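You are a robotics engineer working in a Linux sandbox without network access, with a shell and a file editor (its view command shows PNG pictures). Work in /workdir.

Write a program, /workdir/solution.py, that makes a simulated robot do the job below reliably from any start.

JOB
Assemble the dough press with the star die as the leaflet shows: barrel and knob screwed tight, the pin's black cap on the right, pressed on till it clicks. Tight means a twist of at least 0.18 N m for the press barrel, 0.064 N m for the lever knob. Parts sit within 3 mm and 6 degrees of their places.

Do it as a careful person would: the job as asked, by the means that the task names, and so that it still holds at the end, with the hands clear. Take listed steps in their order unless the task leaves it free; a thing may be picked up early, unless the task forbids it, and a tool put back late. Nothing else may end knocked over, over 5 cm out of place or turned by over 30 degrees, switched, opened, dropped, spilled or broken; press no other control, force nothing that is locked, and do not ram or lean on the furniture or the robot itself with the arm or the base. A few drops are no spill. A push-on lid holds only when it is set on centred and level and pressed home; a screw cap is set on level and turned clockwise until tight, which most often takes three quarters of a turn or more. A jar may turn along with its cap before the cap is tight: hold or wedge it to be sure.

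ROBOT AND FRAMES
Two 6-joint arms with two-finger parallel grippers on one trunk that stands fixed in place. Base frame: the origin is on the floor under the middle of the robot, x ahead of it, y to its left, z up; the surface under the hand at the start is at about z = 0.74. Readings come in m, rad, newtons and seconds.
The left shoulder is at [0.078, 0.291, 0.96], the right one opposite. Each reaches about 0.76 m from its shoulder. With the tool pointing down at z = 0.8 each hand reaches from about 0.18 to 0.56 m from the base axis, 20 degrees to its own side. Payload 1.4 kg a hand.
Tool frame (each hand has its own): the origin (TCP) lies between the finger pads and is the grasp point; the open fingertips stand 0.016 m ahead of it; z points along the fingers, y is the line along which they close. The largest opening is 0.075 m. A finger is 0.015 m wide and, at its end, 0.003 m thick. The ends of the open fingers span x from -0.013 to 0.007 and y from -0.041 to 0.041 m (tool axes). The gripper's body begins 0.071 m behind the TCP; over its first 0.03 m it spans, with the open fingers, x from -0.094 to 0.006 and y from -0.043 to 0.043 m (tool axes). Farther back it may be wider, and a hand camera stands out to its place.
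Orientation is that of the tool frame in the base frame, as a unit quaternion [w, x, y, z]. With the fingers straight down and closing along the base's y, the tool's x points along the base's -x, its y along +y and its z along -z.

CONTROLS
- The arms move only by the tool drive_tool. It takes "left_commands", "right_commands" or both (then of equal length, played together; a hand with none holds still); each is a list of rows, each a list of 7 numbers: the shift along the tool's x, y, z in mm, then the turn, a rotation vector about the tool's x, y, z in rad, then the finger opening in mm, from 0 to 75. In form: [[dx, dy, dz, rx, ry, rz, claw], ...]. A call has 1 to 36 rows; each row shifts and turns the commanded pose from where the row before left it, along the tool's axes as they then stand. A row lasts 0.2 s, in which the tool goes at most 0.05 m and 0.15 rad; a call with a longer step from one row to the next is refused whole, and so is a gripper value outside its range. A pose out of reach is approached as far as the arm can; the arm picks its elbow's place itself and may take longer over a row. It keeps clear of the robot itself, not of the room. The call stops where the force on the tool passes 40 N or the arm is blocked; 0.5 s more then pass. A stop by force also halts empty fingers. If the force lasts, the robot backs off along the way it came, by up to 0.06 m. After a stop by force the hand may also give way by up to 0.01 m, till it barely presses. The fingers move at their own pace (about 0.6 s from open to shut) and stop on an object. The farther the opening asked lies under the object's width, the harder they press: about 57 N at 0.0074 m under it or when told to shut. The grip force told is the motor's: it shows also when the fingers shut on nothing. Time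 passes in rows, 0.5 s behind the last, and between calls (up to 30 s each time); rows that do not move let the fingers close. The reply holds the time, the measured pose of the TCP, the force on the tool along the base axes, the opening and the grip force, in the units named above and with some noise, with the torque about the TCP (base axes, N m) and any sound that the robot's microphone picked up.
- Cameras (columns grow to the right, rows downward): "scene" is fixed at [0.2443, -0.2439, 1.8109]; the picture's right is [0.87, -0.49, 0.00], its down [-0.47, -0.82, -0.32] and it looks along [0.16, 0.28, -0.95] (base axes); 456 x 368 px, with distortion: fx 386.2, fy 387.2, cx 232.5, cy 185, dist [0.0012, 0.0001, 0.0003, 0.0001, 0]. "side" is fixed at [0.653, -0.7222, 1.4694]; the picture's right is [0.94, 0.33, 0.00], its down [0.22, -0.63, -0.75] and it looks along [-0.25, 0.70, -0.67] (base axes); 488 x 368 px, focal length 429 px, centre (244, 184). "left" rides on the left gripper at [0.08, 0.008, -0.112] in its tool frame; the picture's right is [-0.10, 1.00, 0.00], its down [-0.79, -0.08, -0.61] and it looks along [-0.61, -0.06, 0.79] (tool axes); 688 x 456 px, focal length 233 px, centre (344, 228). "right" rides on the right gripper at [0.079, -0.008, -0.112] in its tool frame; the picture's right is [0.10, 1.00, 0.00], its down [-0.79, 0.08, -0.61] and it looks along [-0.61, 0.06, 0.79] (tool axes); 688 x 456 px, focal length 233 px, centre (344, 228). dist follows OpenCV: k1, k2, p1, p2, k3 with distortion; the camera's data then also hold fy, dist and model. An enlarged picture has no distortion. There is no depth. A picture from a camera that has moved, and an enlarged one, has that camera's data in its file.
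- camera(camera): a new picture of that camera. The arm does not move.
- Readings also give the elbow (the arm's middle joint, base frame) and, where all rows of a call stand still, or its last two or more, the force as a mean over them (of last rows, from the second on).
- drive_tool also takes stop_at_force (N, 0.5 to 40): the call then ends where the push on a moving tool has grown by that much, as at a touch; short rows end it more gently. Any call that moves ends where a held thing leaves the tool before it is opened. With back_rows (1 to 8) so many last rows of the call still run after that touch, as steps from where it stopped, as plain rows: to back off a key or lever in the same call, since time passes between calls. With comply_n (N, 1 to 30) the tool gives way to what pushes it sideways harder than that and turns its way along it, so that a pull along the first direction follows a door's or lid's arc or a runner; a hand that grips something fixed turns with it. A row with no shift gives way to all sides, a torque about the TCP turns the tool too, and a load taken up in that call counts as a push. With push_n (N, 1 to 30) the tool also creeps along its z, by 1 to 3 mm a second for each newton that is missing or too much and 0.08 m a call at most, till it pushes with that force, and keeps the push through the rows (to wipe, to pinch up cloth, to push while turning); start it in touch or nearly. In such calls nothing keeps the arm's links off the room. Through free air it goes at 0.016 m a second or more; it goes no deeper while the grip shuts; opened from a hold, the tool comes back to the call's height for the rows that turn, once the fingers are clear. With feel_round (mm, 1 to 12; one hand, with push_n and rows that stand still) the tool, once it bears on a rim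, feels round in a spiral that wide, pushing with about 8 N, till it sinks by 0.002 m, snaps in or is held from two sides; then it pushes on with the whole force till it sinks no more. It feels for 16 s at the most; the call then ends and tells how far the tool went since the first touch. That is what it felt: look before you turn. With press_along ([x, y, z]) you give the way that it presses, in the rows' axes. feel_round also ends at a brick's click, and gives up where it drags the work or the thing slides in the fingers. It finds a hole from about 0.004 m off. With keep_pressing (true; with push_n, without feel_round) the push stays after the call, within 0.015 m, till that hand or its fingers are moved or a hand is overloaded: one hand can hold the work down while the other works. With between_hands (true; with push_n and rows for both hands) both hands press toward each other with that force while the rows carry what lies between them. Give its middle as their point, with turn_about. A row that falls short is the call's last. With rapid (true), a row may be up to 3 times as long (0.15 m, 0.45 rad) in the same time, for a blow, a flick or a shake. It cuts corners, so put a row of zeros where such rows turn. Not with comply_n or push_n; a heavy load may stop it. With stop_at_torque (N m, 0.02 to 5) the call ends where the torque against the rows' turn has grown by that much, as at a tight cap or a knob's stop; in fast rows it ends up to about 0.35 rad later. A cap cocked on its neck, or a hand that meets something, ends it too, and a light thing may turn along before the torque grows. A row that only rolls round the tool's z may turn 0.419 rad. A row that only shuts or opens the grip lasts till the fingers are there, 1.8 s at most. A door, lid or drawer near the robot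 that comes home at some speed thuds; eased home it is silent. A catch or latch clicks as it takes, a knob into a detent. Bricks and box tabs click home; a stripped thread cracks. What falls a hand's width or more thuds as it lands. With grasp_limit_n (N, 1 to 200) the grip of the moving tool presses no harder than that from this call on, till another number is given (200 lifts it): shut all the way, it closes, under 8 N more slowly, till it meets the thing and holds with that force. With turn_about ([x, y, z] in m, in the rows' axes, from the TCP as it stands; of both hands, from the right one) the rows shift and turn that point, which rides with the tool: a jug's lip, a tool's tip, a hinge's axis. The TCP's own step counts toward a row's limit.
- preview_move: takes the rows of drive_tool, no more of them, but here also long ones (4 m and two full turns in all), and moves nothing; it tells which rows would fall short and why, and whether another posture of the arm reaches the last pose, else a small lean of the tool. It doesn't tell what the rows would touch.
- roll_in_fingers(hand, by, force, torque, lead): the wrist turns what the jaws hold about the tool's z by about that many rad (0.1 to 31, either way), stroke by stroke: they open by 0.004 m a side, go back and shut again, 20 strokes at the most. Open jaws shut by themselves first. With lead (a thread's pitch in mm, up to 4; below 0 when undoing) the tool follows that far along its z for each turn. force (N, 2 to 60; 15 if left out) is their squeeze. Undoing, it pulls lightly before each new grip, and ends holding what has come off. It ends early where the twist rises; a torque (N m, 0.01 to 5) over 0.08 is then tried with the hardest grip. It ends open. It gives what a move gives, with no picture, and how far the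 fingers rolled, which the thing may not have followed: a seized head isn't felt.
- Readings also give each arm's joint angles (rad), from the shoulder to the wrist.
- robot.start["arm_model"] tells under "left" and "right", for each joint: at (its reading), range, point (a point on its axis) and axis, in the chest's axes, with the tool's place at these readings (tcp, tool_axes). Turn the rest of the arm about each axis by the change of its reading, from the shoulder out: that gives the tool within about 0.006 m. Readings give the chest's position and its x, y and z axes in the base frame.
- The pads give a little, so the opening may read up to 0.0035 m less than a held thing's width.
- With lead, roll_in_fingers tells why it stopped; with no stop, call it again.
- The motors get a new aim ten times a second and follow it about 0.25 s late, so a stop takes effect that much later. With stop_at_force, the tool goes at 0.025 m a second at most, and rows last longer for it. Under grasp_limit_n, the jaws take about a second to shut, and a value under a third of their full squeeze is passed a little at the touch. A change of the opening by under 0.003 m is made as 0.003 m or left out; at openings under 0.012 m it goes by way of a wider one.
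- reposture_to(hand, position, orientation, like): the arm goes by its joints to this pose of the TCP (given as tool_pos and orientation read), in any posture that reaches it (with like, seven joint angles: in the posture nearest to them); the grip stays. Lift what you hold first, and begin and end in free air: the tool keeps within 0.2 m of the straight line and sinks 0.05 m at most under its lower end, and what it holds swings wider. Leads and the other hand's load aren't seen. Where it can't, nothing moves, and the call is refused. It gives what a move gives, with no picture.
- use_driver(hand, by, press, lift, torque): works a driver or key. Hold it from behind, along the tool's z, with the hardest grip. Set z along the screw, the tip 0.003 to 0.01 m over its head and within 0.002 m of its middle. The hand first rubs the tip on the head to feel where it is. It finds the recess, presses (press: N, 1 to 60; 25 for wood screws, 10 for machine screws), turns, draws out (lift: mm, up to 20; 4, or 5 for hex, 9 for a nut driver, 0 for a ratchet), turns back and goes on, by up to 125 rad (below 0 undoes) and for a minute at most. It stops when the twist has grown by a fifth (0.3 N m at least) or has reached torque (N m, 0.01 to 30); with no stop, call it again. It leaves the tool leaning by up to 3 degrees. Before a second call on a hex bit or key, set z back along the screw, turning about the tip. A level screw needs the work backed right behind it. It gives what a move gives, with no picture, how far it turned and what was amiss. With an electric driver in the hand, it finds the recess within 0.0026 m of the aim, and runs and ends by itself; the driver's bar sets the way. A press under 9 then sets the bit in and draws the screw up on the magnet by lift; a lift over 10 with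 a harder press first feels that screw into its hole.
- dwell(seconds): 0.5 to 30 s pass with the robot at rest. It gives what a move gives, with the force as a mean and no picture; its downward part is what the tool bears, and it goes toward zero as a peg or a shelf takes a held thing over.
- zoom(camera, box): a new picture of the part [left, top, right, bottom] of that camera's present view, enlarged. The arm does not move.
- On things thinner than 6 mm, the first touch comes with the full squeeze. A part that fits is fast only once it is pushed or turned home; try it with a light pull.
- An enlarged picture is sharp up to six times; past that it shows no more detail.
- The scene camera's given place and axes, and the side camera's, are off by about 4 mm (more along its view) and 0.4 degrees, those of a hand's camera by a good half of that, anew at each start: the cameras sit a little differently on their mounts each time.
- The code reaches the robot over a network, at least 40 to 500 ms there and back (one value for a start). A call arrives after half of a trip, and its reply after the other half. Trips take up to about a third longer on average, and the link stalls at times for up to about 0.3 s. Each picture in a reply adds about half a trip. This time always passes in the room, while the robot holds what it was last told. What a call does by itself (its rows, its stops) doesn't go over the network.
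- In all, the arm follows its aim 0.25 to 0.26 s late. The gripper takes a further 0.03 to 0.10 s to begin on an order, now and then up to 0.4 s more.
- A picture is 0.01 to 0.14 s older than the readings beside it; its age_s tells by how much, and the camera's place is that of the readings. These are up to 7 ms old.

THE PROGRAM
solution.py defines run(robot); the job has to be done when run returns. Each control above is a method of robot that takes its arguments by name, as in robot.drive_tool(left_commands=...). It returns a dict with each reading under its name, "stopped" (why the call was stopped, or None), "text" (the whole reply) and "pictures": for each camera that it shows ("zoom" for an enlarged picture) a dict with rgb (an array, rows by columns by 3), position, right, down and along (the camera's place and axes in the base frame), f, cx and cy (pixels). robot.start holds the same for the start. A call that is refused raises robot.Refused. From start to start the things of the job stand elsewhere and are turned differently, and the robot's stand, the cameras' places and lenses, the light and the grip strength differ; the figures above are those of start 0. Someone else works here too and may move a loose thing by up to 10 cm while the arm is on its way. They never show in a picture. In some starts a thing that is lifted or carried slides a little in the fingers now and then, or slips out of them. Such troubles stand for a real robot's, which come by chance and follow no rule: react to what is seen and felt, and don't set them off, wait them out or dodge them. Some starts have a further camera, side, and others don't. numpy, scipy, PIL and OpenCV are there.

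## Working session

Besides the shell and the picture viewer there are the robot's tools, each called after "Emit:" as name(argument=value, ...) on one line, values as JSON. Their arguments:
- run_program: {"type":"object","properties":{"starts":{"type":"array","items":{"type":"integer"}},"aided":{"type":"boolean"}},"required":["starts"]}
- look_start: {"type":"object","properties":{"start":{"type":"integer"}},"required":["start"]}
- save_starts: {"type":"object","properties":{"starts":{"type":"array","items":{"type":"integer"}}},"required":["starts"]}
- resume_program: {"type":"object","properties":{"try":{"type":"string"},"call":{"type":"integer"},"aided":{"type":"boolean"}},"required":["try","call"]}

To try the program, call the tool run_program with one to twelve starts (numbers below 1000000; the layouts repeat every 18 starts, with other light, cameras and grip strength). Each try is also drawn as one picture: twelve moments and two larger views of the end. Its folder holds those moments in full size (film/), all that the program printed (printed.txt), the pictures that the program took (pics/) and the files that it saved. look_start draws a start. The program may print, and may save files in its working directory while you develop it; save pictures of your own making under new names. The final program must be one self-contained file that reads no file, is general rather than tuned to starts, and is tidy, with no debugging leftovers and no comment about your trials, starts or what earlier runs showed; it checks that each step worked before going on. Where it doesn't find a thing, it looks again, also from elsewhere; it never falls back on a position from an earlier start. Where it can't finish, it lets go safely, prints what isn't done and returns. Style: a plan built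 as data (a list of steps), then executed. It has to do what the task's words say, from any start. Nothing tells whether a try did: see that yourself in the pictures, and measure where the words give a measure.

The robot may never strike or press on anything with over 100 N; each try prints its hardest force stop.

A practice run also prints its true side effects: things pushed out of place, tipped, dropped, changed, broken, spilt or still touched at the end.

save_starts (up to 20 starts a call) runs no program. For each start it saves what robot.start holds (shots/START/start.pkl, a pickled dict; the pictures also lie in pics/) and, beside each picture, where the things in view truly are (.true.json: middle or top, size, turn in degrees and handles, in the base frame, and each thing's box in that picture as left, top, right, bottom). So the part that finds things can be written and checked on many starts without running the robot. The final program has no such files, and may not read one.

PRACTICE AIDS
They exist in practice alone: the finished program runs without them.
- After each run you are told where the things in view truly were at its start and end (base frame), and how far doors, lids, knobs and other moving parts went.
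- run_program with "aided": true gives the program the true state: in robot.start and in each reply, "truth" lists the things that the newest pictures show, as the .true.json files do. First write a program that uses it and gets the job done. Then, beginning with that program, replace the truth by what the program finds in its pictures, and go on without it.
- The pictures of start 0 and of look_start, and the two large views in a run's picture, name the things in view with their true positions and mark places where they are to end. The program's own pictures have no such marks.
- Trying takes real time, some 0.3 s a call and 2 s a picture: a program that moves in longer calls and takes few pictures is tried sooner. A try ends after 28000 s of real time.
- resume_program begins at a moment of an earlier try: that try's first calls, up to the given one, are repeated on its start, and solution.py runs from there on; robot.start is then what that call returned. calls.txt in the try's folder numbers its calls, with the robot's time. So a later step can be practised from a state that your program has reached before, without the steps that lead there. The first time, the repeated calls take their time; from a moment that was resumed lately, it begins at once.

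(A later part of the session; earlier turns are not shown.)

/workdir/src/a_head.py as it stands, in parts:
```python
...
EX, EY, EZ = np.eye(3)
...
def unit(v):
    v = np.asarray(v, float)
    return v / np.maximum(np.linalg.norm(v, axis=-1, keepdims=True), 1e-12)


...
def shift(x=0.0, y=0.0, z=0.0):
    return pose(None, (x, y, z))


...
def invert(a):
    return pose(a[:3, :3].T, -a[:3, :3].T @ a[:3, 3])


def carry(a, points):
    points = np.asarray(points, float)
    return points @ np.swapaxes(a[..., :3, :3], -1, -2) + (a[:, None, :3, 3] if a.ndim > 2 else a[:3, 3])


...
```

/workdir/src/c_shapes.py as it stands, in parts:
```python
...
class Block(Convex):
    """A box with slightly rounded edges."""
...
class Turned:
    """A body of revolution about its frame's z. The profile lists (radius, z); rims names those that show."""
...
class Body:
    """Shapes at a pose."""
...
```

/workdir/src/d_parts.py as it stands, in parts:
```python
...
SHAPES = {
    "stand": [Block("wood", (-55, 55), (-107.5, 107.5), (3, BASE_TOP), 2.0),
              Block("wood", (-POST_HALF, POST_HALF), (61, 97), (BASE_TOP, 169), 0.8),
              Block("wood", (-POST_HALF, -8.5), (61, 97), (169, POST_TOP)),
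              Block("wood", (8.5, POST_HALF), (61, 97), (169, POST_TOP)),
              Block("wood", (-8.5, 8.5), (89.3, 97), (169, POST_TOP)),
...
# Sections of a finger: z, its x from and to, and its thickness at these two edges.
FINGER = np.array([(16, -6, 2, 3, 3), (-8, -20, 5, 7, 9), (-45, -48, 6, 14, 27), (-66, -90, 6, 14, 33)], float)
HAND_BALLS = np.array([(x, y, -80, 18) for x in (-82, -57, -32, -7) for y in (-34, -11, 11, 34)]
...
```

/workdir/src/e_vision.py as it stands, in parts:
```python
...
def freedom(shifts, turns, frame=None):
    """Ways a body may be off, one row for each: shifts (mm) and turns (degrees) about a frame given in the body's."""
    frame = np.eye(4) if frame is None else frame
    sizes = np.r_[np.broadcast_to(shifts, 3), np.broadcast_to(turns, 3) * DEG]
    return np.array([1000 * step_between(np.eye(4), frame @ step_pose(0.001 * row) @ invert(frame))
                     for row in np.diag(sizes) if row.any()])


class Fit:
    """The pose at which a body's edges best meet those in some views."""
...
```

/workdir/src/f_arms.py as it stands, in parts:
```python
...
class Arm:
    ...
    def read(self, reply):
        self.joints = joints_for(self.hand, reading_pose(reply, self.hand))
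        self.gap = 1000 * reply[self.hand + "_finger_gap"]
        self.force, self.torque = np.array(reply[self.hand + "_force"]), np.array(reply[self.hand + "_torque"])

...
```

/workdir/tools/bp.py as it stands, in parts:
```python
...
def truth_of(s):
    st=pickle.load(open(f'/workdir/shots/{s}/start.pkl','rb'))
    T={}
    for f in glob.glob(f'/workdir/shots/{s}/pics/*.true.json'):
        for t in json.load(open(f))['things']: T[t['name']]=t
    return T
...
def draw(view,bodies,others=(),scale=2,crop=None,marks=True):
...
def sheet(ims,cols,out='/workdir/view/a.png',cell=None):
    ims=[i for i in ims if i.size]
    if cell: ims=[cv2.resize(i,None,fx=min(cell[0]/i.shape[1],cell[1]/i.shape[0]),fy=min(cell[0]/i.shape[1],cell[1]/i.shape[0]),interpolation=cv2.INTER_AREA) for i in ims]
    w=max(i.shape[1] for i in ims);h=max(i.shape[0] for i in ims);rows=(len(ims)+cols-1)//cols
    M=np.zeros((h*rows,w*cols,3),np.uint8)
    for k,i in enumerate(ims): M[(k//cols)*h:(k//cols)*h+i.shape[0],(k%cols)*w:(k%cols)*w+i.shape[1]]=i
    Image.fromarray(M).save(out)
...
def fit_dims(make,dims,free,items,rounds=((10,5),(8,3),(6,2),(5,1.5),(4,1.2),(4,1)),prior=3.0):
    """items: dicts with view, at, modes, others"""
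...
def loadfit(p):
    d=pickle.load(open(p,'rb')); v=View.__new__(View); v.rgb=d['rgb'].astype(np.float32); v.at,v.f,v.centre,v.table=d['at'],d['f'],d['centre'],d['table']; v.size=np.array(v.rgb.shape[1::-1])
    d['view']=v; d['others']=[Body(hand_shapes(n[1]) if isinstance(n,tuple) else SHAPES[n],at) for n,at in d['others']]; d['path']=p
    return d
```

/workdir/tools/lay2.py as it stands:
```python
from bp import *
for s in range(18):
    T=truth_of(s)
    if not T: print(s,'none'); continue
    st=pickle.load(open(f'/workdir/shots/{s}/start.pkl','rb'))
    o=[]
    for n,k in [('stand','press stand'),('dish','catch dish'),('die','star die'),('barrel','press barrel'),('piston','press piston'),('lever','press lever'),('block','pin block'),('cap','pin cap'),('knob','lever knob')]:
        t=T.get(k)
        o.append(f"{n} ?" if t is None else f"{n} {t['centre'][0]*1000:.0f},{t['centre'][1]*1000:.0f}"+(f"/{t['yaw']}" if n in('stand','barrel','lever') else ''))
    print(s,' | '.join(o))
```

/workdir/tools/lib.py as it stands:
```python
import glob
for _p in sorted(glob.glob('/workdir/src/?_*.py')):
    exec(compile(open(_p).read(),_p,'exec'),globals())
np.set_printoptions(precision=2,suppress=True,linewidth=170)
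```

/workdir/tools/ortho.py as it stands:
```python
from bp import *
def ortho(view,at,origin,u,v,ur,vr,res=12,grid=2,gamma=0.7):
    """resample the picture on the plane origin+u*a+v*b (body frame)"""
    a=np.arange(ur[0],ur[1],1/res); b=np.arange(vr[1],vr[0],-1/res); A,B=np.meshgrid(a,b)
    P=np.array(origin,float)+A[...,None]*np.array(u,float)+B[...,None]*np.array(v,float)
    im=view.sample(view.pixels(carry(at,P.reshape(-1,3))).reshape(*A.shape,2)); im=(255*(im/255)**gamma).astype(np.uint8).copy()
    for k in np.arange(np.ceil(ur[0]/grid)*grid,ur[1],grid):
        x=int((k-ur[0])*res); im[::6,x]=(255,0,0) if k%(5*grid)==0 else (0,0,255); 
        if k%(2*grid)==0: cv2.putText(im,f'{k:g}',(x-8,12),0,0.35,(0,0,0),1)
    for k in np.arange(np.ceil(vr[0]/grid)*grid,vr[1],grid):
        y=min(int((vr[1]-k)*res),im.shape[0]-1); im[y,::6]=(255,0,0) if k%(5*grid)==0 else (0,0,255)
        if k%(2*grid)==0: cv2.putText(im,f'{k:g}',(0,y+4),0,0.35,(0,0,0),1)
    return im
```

View /workdir/view/a.png

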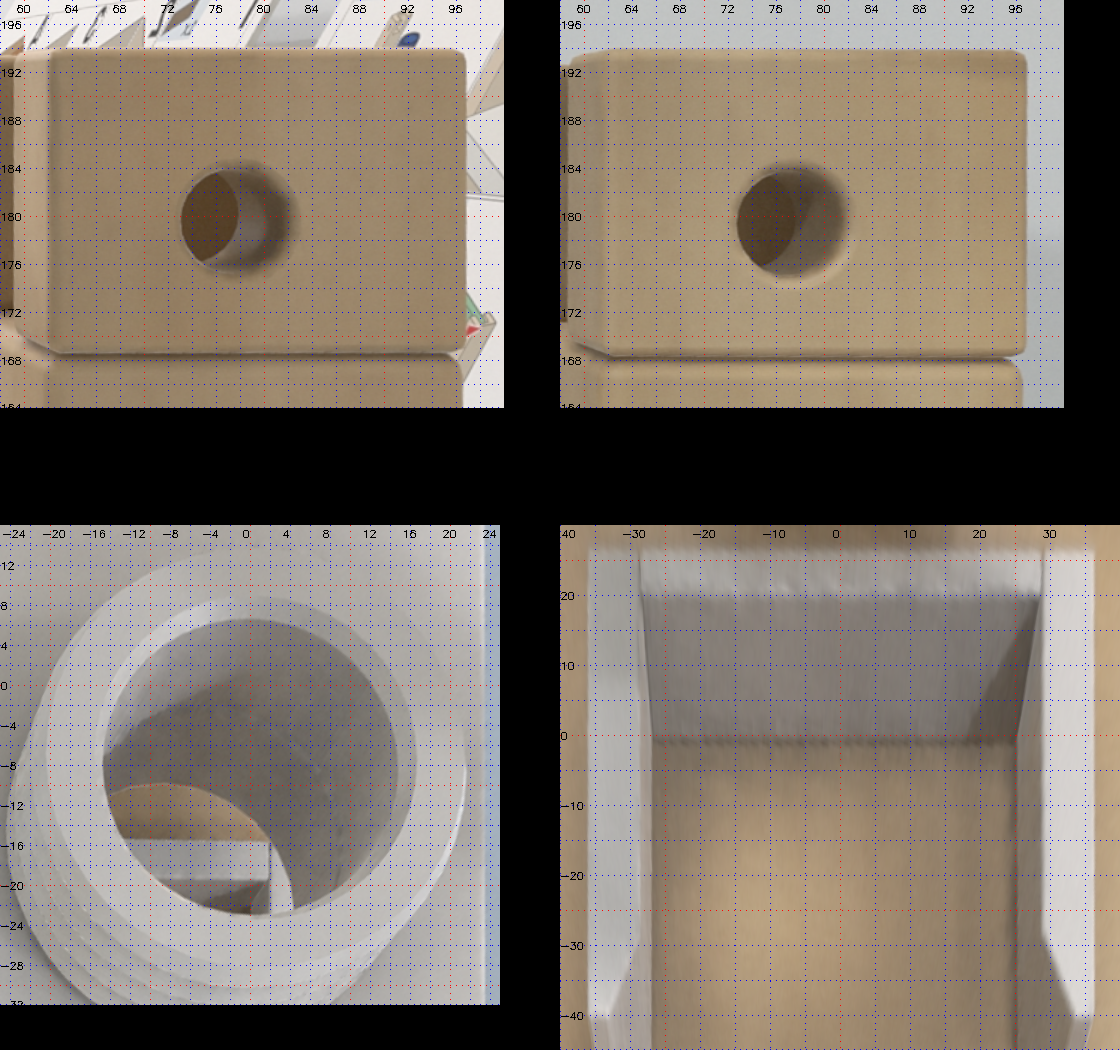

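```bash
cd /workdir/tools; cat > m3.py <<'E'
from ortho import *
R='/workdir/runs/010_start0/fits/'
def ax(tag,r,z,res,grid=2,gamma=0.6):
    d=loadfit(glob.glob(R+tag+'*.pkl')[0]); at=d['result']; e=carry(invert(at),d['view'].eye); u=unit(np.cross(EZ,e))
    print(tag,'eye in part',e)
    return ortho(d['view'],at,(0,0,0),u,EZ,(-r,r),z,res,grid,gamma)
def bottom(tag,r,res,z=0,gamma=0.5):
    d=loadfit(glob.glob(R+tag+'*.pkl')[0]); return ortho(d['view'],d['result'],(0,0,z),EX,EY,(-r,r),(-r,r),res,2,gamma)
d=loadfit(R+'055_lever.pkl'); e=carry(invert(d['result']),d['view'].eye); print(e); sx=np.sign(e[0])
d2=loadfit(R+'056_lever.pkl')
sheet([ax('022',24,(-4,18),10),ax('029',16,(-4,22),14),ax('036',22,(-4,38),10),ax('050',14,(-4,26),15),bottom('030',14,16),bottom('037',14,16),
 ortho(d['view'],d['result'],(8*sx,0,0),EY,EZ,(56,90),(-4,26),14),ortho(d['view'],d['result'],(0,0,0),EY,EZ,(-90,-50),(6,38),12),ax('043',22,(-4,40),10)],3)
E
python3 m3.py
```

```text
[185.78  19.24  16.74]
022 eye in part [ 84.52 179.52   7.36]
029 eye in part [-215.99  -34.25   22.55]
036 eye in part [189.15  39.85  16.02]
050 eye in part [ -31.09 -178.24   47.87]
043 eye in part [-191.76   11.37   49.  ]
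```

View /workdir/view/a.png

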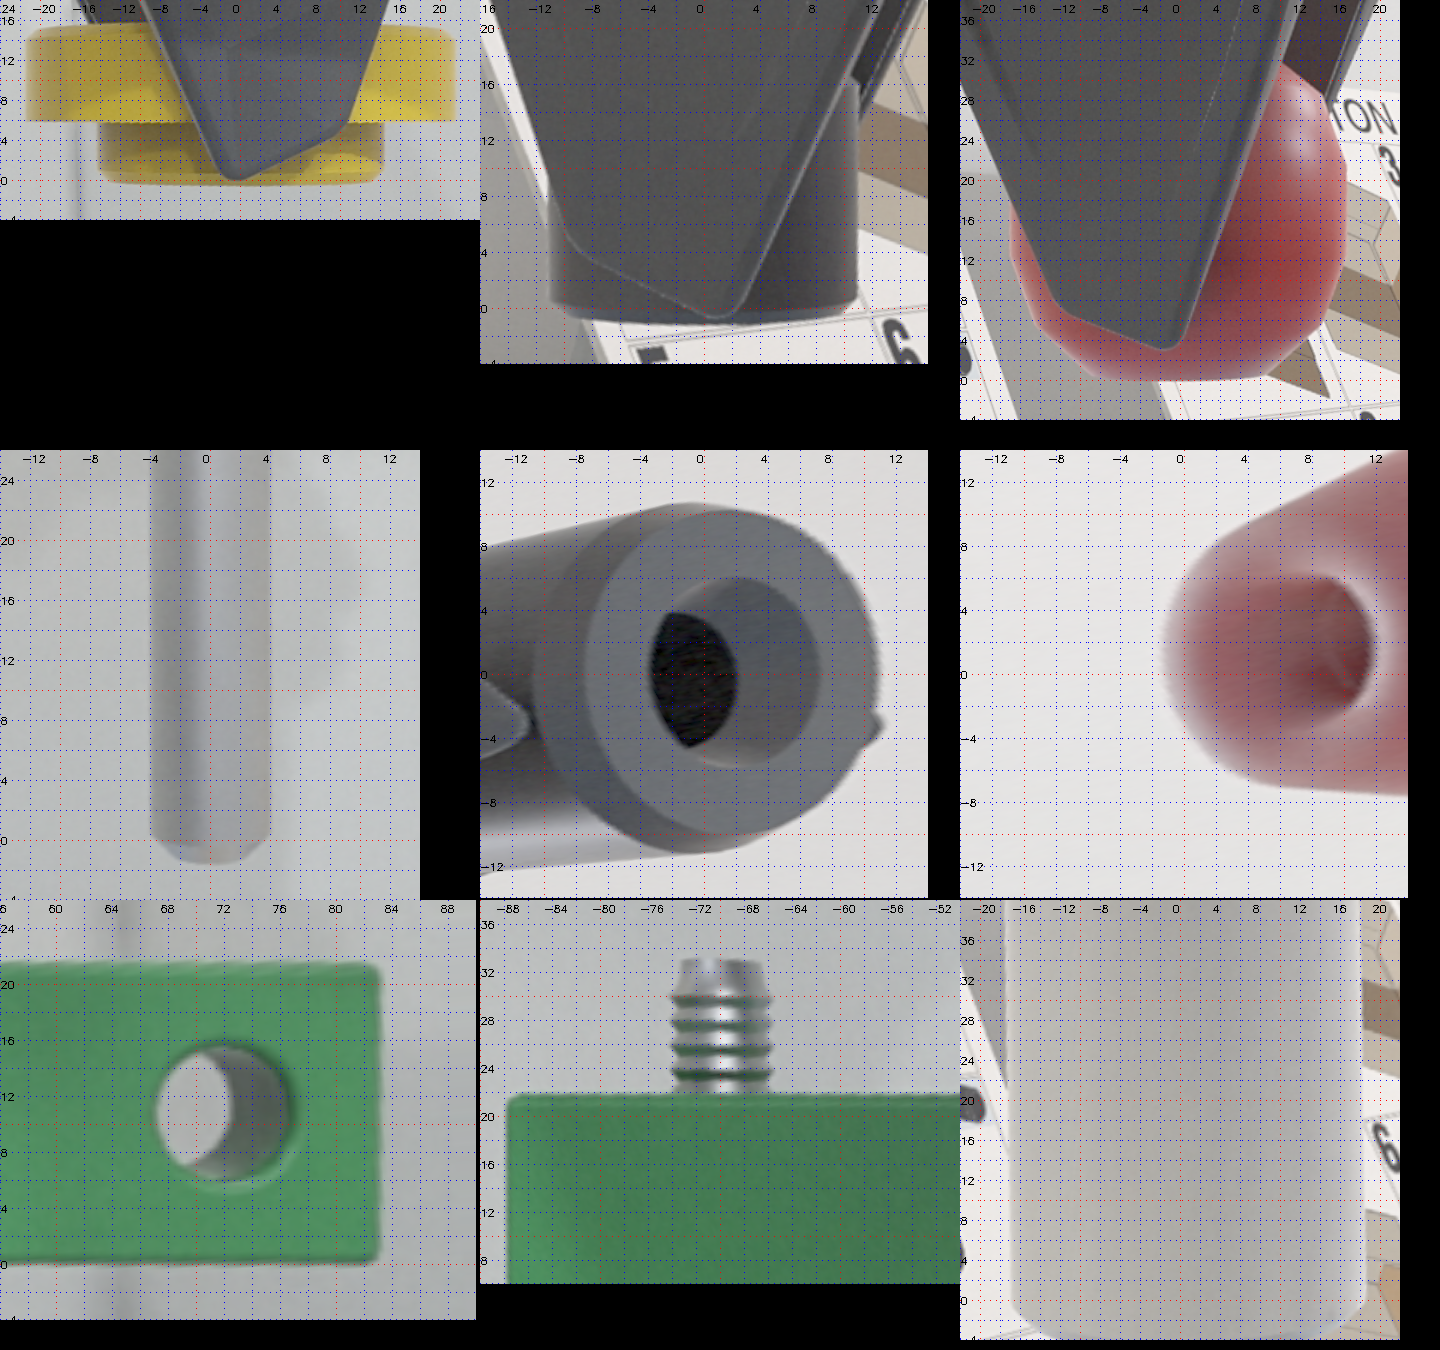

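```bash
cd /workdir/tools; cat > m4.py <<'E'
from ortho import *
R='/workdir/runs/010_start0/fits/'
ims=[]
for tag,gap in (('022',43),('029',22),('036',34),('055',16),('050',22),('043',24)):
    d=loadfit(glob.glob(R+tag+'*.pkl')[0]); raw=pickle.load(open(d['path'],'rb'))['others']
    hands=[at for n,at in raw if isinstance(n,tuple)]; T=min(hands,key=lambda a:np.linalg.norm(a[:3,3]-d['guess'][:3,3]))
    T=d['result']@invert(d['guess'])@T; e=carry(invert(T),d['view'].eye); print(tag,e, invert(T)@d['result']@[0,0,0,1])
    im=ortho(d['view'],T,(0,np.sign(e[1])*(gap/2+2),0),EX,-EZ,(-26,16),(-22,20),11,2,0.55)
    P=np.r_[FINGER[:,[1,0]],FINGER[::-1][:,[2,0]]]; px=np.c_[(P[:,0]+26)*11,(20+P[:,1])*11]
    cv2.polylines(im,[px.astype(np.int32)],True,(0,255,0),1); ims.append(im)
sheet(ims,3)
E
python3 m4.py
```

```text
022 [  31.03 -197.38   -4.86] [ 2.07 -2.36 18.7   1.  ]
029 [ 22.16 217.21 -14.08] [ 0.05  1.43 21.8   1.  ]
036 [ 41.37 189.54 -14.76] [ 9.17  0.47 14.13  1.  ]
055 [ -21.83 -186.91   16.25] [ 1.39 -0.97 23.62  1.  ]
050 [  -5.7  -181.65   36.96] [28.49 -0.31 68.14  1.  ]
043 [ 38.76 189.27   1.07] [30.34  1.13 63.    1.  ]
```

View /workdir/view/a.png

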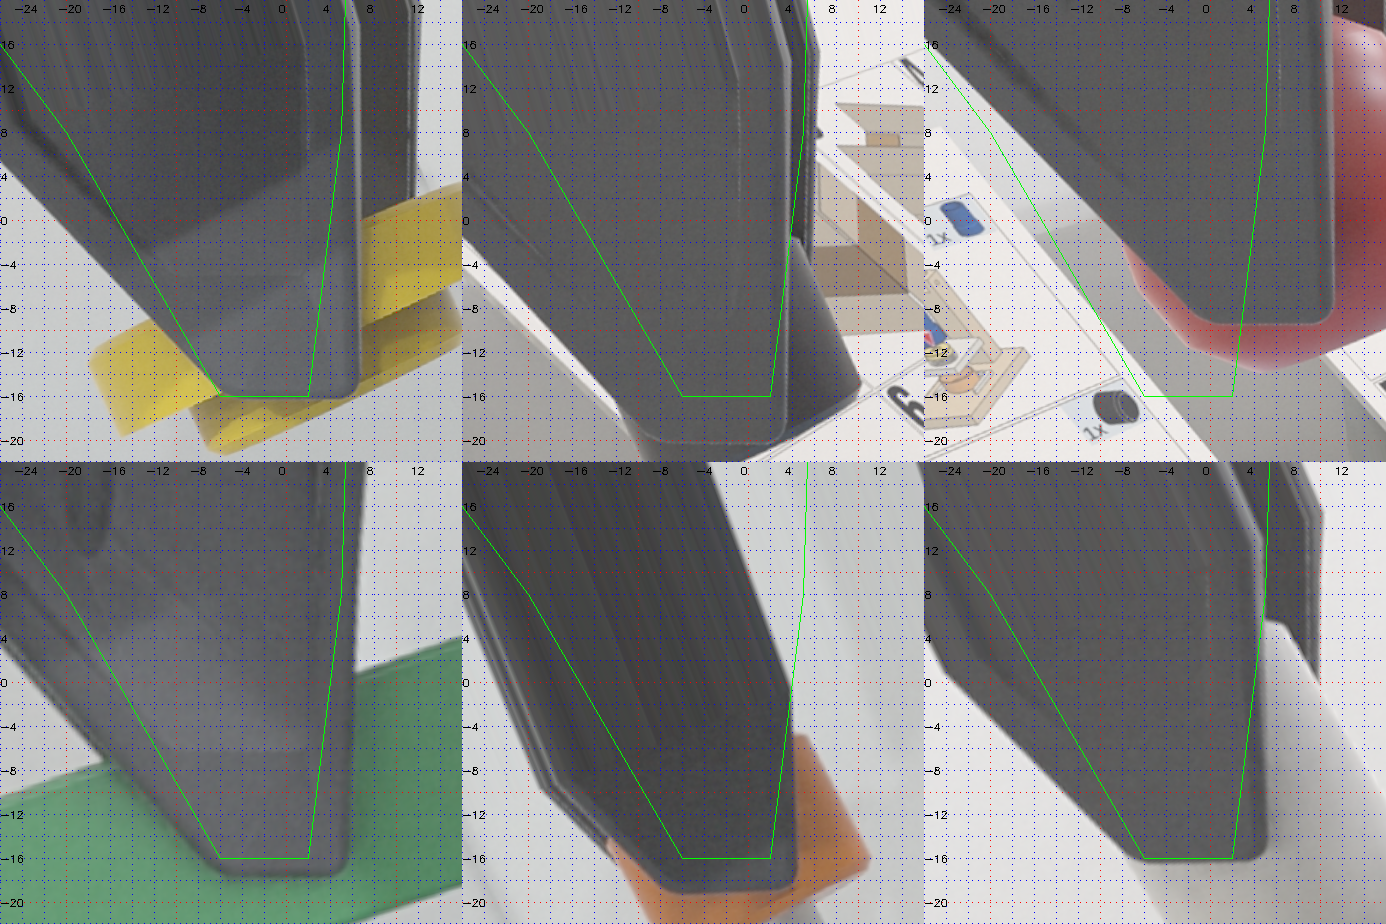

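```bash
cd /workdir/tools; python3 lay2.py; cat > m5.py <<'E'
from ortho import *
R='/workdir/runs/010_start0/'
for s in range(18):
    T=truth_of(s); print(s,[tuple(int(x*1000) for x in T[n]['size']) for n in ('press stand','press barrel','press lever','pivot pin','catch dish','press piston','lever knob') if n in T])
ims=[]
for tag,gap in (('055',16),('056',16),('051',22)):
    d=loadfit(glob.glob(R+'fits/'+tag+'*.pkl')[0]); raw=pickle.load(open(d['path'],'rb'))['others']
    hands=[at for n,at in raw if isinstance(n,tuple)]; T=min(hands,key=lambda a:np.linalg.norm(a[:3,3]-d['guess'][:3,3]))
    T=d['result']@invert(d['guess'])@T; e=carry(invert(T),d['view'].eye); print(tag,e)
    im=ortho(d['view'],T,(0,np.sign(e[1])*(gap/2+2),0),EX,-EZ,(-90,30),(-22,80),4.5,10,0.55)
    P=np.r_[FINGER[:,[1,0]],FINGER[::-1][:,[2,0]]]; px=np.c_[(P[:,0]+90)*4.5,(80+P[:,1])*4.5]
    cv2.polylines(im,[px.astype(np.int32)],True,(0,255,0),1); ims.append(im)
sheet(ims,3)
E
python3 m5.py
```

```text
0 stand 488,72/-90.0 | dish 634,193 | die 325,-3 | barrel 585,-85/24.0 | piston 591,-231 | lever 308,255/178.0 | block 418,215 | cap 438,-214 | knob 456,-69
1 stand 475,33/99.0 | dish 369,203 | die 374,-110 | barrel 596,-103/-134.0 | piston 279,-129 | lever 538,266/66.0 | block 526,178 | cap 547,-211 | knob 437,-109
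2 stand 550,-4/-80.0 | dish 351,69 | die 347,-71 | barrel 647,-137/-109.0 | piston 545,-242 | lever 465,244/18.0 | block 601,148 | cap 512,-161 | knob 427,-135
3 stand 518,49/86.0 | dish 299,258 | die 318,65 | barrel 509,-117/118.0 | piston 567,-220 | lever 495,332/63.0 | block 374,160 | cap 389,-137 | knob 369,-64
4 none
5 stand 507,91/-93.0 | dish 288,168 | die 462,-161 | barrel 588,-67/137.0 | piston 406,219 | lever 346,335/97.0 | block 515,203 | cap 397,-178 | knob 466,-88
6 stand 607,71/-8.0 | dish 379,309 | die 426,34 | barrel 587,-157/-179.0 | piston 455,-86 | lever 533,272/-60.0 | block 443,152 | cap 444,-229 | knob 454,-175
7 stand 496,88/-88.0 | dish 326,316 | die 310,-22 | barrel 528,-46/87.0 | piston 440,-127 | lever 445,376/55.0 | block 544,265 | cap 443,-27 | knob 382,-13
8 stand 415,34/-86.0 | dish 565,154 | die 231,-42 | barrel 507,-102/127.0 | piston 439,-247 | lever 329,262/123.0 | block 367,137 | cap 363,-151 | knob 337,-84
9 stand 517,52/-82.0 | dish 347,351 | die 396,-153 | barrel 559,-122/112.0 | piston 284,5 | lever 451,186/-78.0 | block 321,77 | cap 421,-255 | knob 475,-99
10 stand 548,19/-94.0 | dish 372,138 | die 449,-94 | barrel 605,-143/90.0 | piston 534,-192 | lever 440,239/88.0 | block 499,138 | cap 440,-268 | knob 346,-33
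11 stand 511,23/-84.0 | dish 385,173 | die 340,-63 | barrel 591,-108/88.0 | piston 564,-326 | lever 451,299/-49.0 | block 484,159 | cap 418,-129 | knob 506,-110
12 stand 402,56/81.0 | dish 452,224 | die 393,-147 | barrel 582,19/-91.0 | piston 560,-60 | lever 520,347/129.0 | block ? | cap 526,-195 | knob 435,-72
13 none
14 none
15 stand 505,33/-96.0 | dish 274,172 | die 327,19 | barrel 545,-99/151.0 | piston 362,-107 | lever 387,285/81.0 | block 576,145 | cap 456,-221 | knob 421,-76
16 stand 610,77/-1.0 | dish 489,98 | die 474,-61 | barrel 625,-156/106.0 | piston 355,40 | lever 546,296/-89.0 | block 414,129 | cap 320,-188 | knob 473,-149
17 stand 463,119/-83.0 | dish 481,355 | die 319,6 | barrel 522,-66/14.0 | piston 488,-187 | lever 619,291/15.0 | block 509,276 | cap 447,-33 | knob 389,-44
0 [(110, 215, 194), (54, 54, 70), (16, 168, 33), (22, 22, 70), (54, 54, 22), (35, 35, 75), (34, 34, 34)]
1 [(110, 215, 194), (54, 54, 70), (16, 168, 33), (22, 22, 70), (54, 54, 22), (35, 35, 75), (34, 34, 34)]
2 [(110, 215, 194), (54, 54, 70), (16, 168, 33), (22, 22, 70), (54, 54, 22), (35, 35, 75), (34, 34, 34)]
3 [(110, 215, 194), (54, 54, 70), (16, 168, 33), (22, 22, 70), (54, 54, 22), (35, 35, 75), (34, 34, 34)]
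4 []
5 [(110, 215, 194), (54, 54, 70), (16, 168, 33), (22, 22, 70), (54, 54, 22), (35, 35, 75), (34, 34, 34)]
6 [(110, 215, 194), (54, 54, 70), (16, 168, 33), (22, 22, 70), (54, 54, 22), (35, 35, 75), (34, 34, 34)]
7 [(110, 215, 194), (54, 54, 70), (16, 168, 33), (22, 22, 70), (54, 54, 22), (35, 35, 75), (34, 34, 34)]
8 [(110, 215, 194), (54, 54, 70), (16, 168, 33), (22, 22, 70), (54, 54, 22), (35, 35, 75), (34, 34, 34)]
9 [(110, 215, 194), (54, 54, 70), (16, 168, 33), (22, 22, 70), (54, 54, 22), (35, 35, 75), (34, 34, 34)]
10 [(110, 215, 194), (54, 54, 70), (16, 168, 33), (22, 22, 70), (54, 54, 22), (35, 35, 75), (34, 34, 34)]
11 [(110, 215, 194), (54, 54, 70), (16, 168, 33), (22, 22, 70), (54, 54, 22), (35, 35, 75), (34, 34, 34)]
12 [(110, 215, 194), (54, 54, 70), (16, 168, 33), (22, 22, 70), (54, 54, 22), (35, 35, 75), (34, 34, 34)]
13 []
14 []
15 [(110, 215, 194), (54, 54, 70), (16, 168, 33), (22, 22, 70), (54, 54, 22), (35, 35, 75), (34, 34, 34)]
16 [(110, 215, 194), (54, 54, 70), (16, 168, 33), (22, 22, 70), (54, 54, 22), (35, 35, 75), (34, 34, 34)]
17 [(110, 215, 194), (54, 54, 70), (16, 168, 33), (22, 22, 70), (54, 54, 22), (35, 35, 75), (34, 34, 34)]
055 [ -21.83 -186.91   16.25]
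056 [  -1.19 -176.12   82.82]
051 [  31.13 -154.46  103.57]
```

View /workdir/view/a.png

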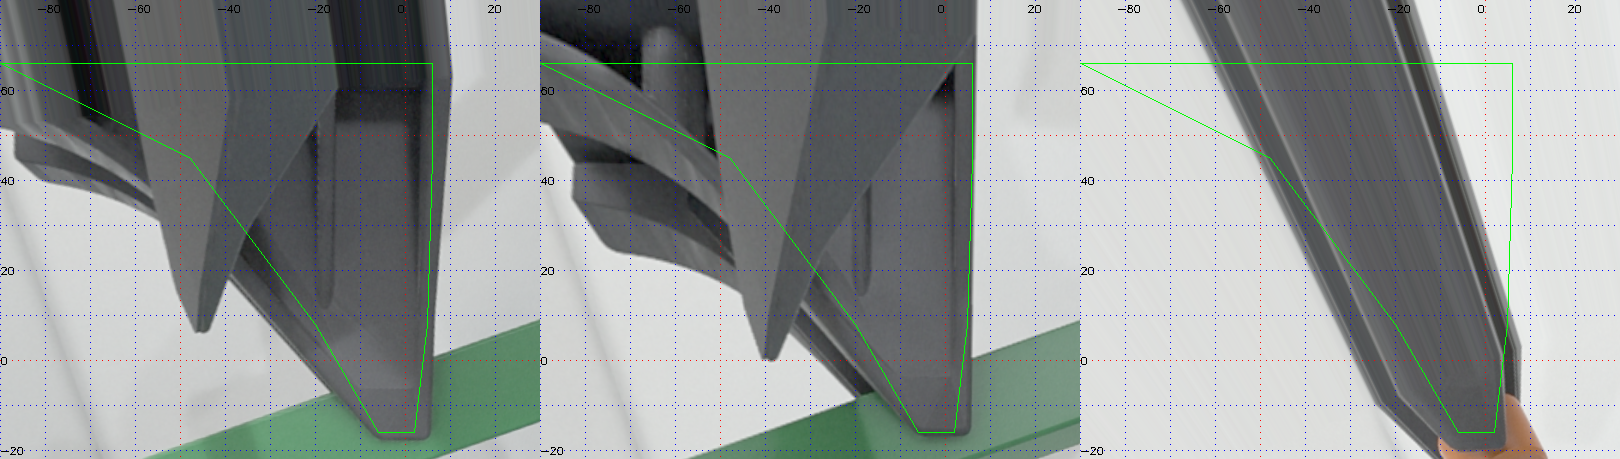

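```bash
cd /workdir/tools; cat > m6.py <<'E'
from bp import *
R='/workdir/runs/010_start0/fits/'
ims=[]
for tag in ('026','028','033','035','047','049','040','042','021'):
    d=loadfit(glob.glob(R+tag+'*.pkl')[0]); v=d['view']; b=Body(SHAPES[d['name']],d['result']); v.rgb=255*(v.rgb/255)**0.75
    ims.append(draw(v,[b],d['others'],3,crop=4))
sheet(ims,3,cell=(520,460))
E
python3 m6.py
```

```text
(no output)
```

View /workdir/view/a.png

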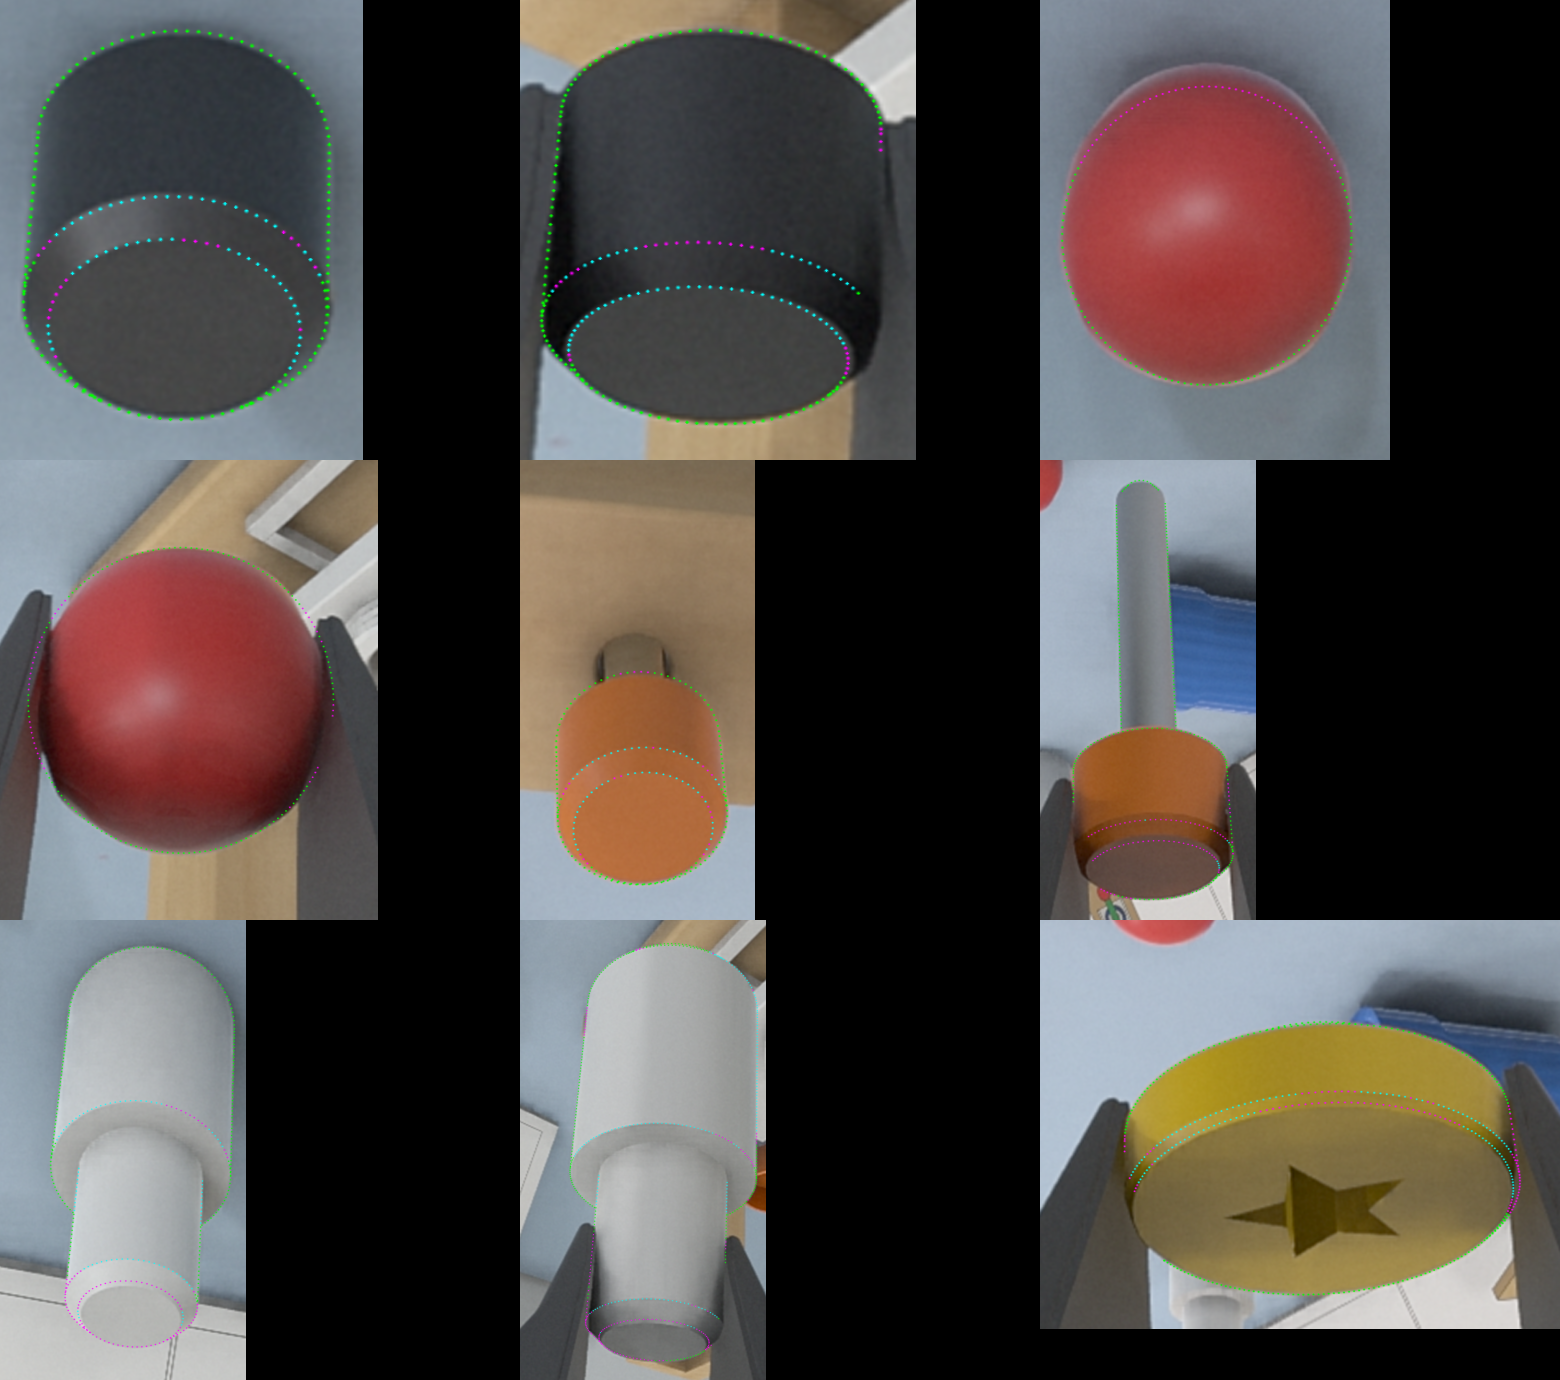

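```bash
cd /workdir/tools; python3 - <<'E'
p='/workdir/src/d_parts.py'; s=open(p).read()
s=s.replace("FINGER = np.array([(16, -6, 2, 3, 3), (-8, -20, 5, 7, 9), (-45, -48, 6, 14, 27), (-66, -90, 6, 14, 33)], float)",
"FINGER = np.array([(16, -6.5, 5.5, 3, 3), (-19, -40, 6, 6, 14), (-43, -86, 6, 10, 26), (-66, -92, 6, 14, 33)], float)")
open(p,'w').write(s)
E
cat > m7.py <<'E'
from bp import *
import sys
R='/workdir/runs/0[01]*/fits/'
M={
'cap':(lambda d:[Turned("black", [(0, 0), (11-d['a'], 0),(11,d['a']), (11, d['h']-d['c']), (11-d['b'], d['h']), (0, d['h'])], rims=(1,2,3,4))],dict(a=.8,b=2,c=2,h=18)),
'knob':(lambda d:[Turned("red", [(0, 0), (d['r0'], 0),(d['r1'],d['z1']), (17, d['z2']), (17,d['z3']),(d['r4'],d['z4']),(d['r5'], d['h']), (0, d['h'])], rims=(1,2,3,4,5,6))],dict(r0=8.5,r1=14.5,z1=5.5,z2=13,z3=21,r4=14.5,z4=28.5,r5=8.5,h=34)),
'pin':(lambda d:[Turned("steel", [(0, 0), (d['r']-1.5, 0), (d['r'], 1.5), (d['r'], d['z']), (0, d['z'])], rims=(1,2)),Turned("orange", [(0, d['z']), (11, d['z']), (11, d['h']-d['c']), (11-d['b'], d['h']), (0, d['h'])])],dict(r=4,z=54,c=2,b=2,h=70)),
'piston':(lambda d:[Turned("white", [(0, 0), (17.5-d['a'], 0), (17.5, d['a']), (17.5, d['z']), (d['r'], d['z']), (d['r'], d['h']-d['c']), (d['r']-d['b'], d['h']), (0, d['h'])],rims=(1, 2, 3, 5, 6))],dict(a=1.5,z=42.5,r=12,c=2.5,b=2.5,h=75)),
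'die':(lambda d:[Turned("yellow", [(0, 0), (d['r']-1.2, 0),(d['r'],1.2), (d['r'], d['z']), (21.5, d['z']), (21.5, d['h']-d['c']), (21.5-d['b'], d['h']), (0, d['h'])], rims=(1,2, 4, 5, 6))],dict(r=14.2,z=6,c=1,b=1,h=15)),
'lever':(lambda d:[Block("green", (-d['w'], d['w']), (-84, 84), (0, d['h']), 0.9),Turned("steel", [(0, d['h']), (d['r'], d['h']), (d['r'], d['t']), (0, d['t'])], shift(y=d['y']), (2,))],dict(w=8,h=21.7,r=3.7,t=33,y=-70.5)),
'barrel':(lambda d:[Turned("blue", [(d['i'], 0), (27, 0), (27, d['z']), (d['r'], d['z']+3), (d['r'], d['h']), (d['b'], d['h']), (d['b'], 20), (d['i'], 20)],rims=(0, 1, 4, 5))],dict(i=22.5,z=22,r=24,h=70,b=18)),
'dish':(lambda d:[Turned("rust", [(0, 0), (d['a'], 0), (27, d['h']), (d['i'], d['h']), (d['i'], 2.5), (0, 2.5)], rims=(1, 2, 3))],dict(a=26.5,h=22,i=24.7)),
}
ims=[]
for name in sys.argv[1:]:
    make,D=M[name]; items=[]
    for p in sorted(glob.glob(R+f'*_{name}.pkl')):
        if '010_start0/fits/027' in p or '009_' in p.split('/')[3]: continue
        try: d=loadfit(p)
        except Exception: continue
        f=Fit([d['view']],Body(make(D),d['result']),freedom(3,1),d['others'])
        if f.support>0.3: items.append(dict(view=d['view'],at=f.at,modes=freedom(3,1),others=d['others'],path=p))
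    print(name,len(items)); d=fit_dims(make,D,list(D),items,rounds=((6,2),(5,1.5),(4,1.2),(4,1),(4,1)),prior=1.0)
    ims+=[draw(i['view'],[Body(make(d),i['at'])],i['others'],2,crop=4) for i in items[-8:]][:8]+[np.zeros((5,5,3),np.uint8)]*(8-min(8,len(items)))
sheet(ims,8,cell=(240,260))
E
python3 m7.py cap knob pin piston die lever barrel dish | awk '/^0\./{l=$0;next}{if(l)print l;l="";print}'
```

```text
cap 6
0.893 {'a': 0.97, 'b': 1.84, 'c': 2.05, 'h': 18.5}
sd {'a': 0.04, 'b': 0.07, 'c': 0.07, 'h': 0.08}
knob 7
0.741 {'r0': 8.72, 'r1': 14.56, 'z1': 5.36, 'z2': 12.2, 'z3': 21.17, 'r4': 14.88, 'z4': 28.01, 'r5': 9.23, 'h': 33.01}
sd {'r0': 0.08, 'r1': 0.05, 'z1': 0.06, 'z2': 0.08, 'z3': 0.09, 'r4': 0.06, 'z4': 0.07, 'r5': 0.1, 'h': 0.1}
pin 5
0.842 {'r': 4.03, 'z': 55.44, 'c': 2.13, 'b': 1.82, 'h': 70.85}
sd {'r': 0.03, 'z': 0.28, 'c': 0.13, 'b': 0.09, 'h': 0.34}
piston 5
0.678 {'a': 1.46, 'z': 42.14, 'r': 12.2, 'c': 3.01, 'b': 3.1, 'h': 75.4}
sd {'a': 0.59, 'z': 0.58, 'r': 0.05, 'c': 0.12, 'b': 0.11, 'h': 0.58}
die 11
0.895 {'r': 14.41, 'z': 6.01, 'c': 1.01, 'b': 0.94, 'h': 15.06}
sd {'r': 0.03, 'z': 0.02, 'c': 0.03, 'b': 0.03, 'h': 0.02}
lever 7
0.918 {'w': 7.92, 'h': 22.0, 'r': 3.95, 't': 32.56, 'y': -70.71}
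sd {'w': 0.04, 'h': 0.05, 'r': 0.04, 't': 0.31, 'y': 0.21}
barrel 2
0.801 {'i': 22.86, 'z': 22.0, 'r': 24.67, 'h': 69.38, 'b': 17.88}
sd {'i': 0.07, 'z': 1.0, 'r': 0.08, 'h': 0.39, 'b': 0.21}
dish 5
0.801 {'a': 26.79, 'h': 21.22, 'i': 24.86}
sd {'a': 0.07, 'h': 0.06, 'i': 0.05}
```

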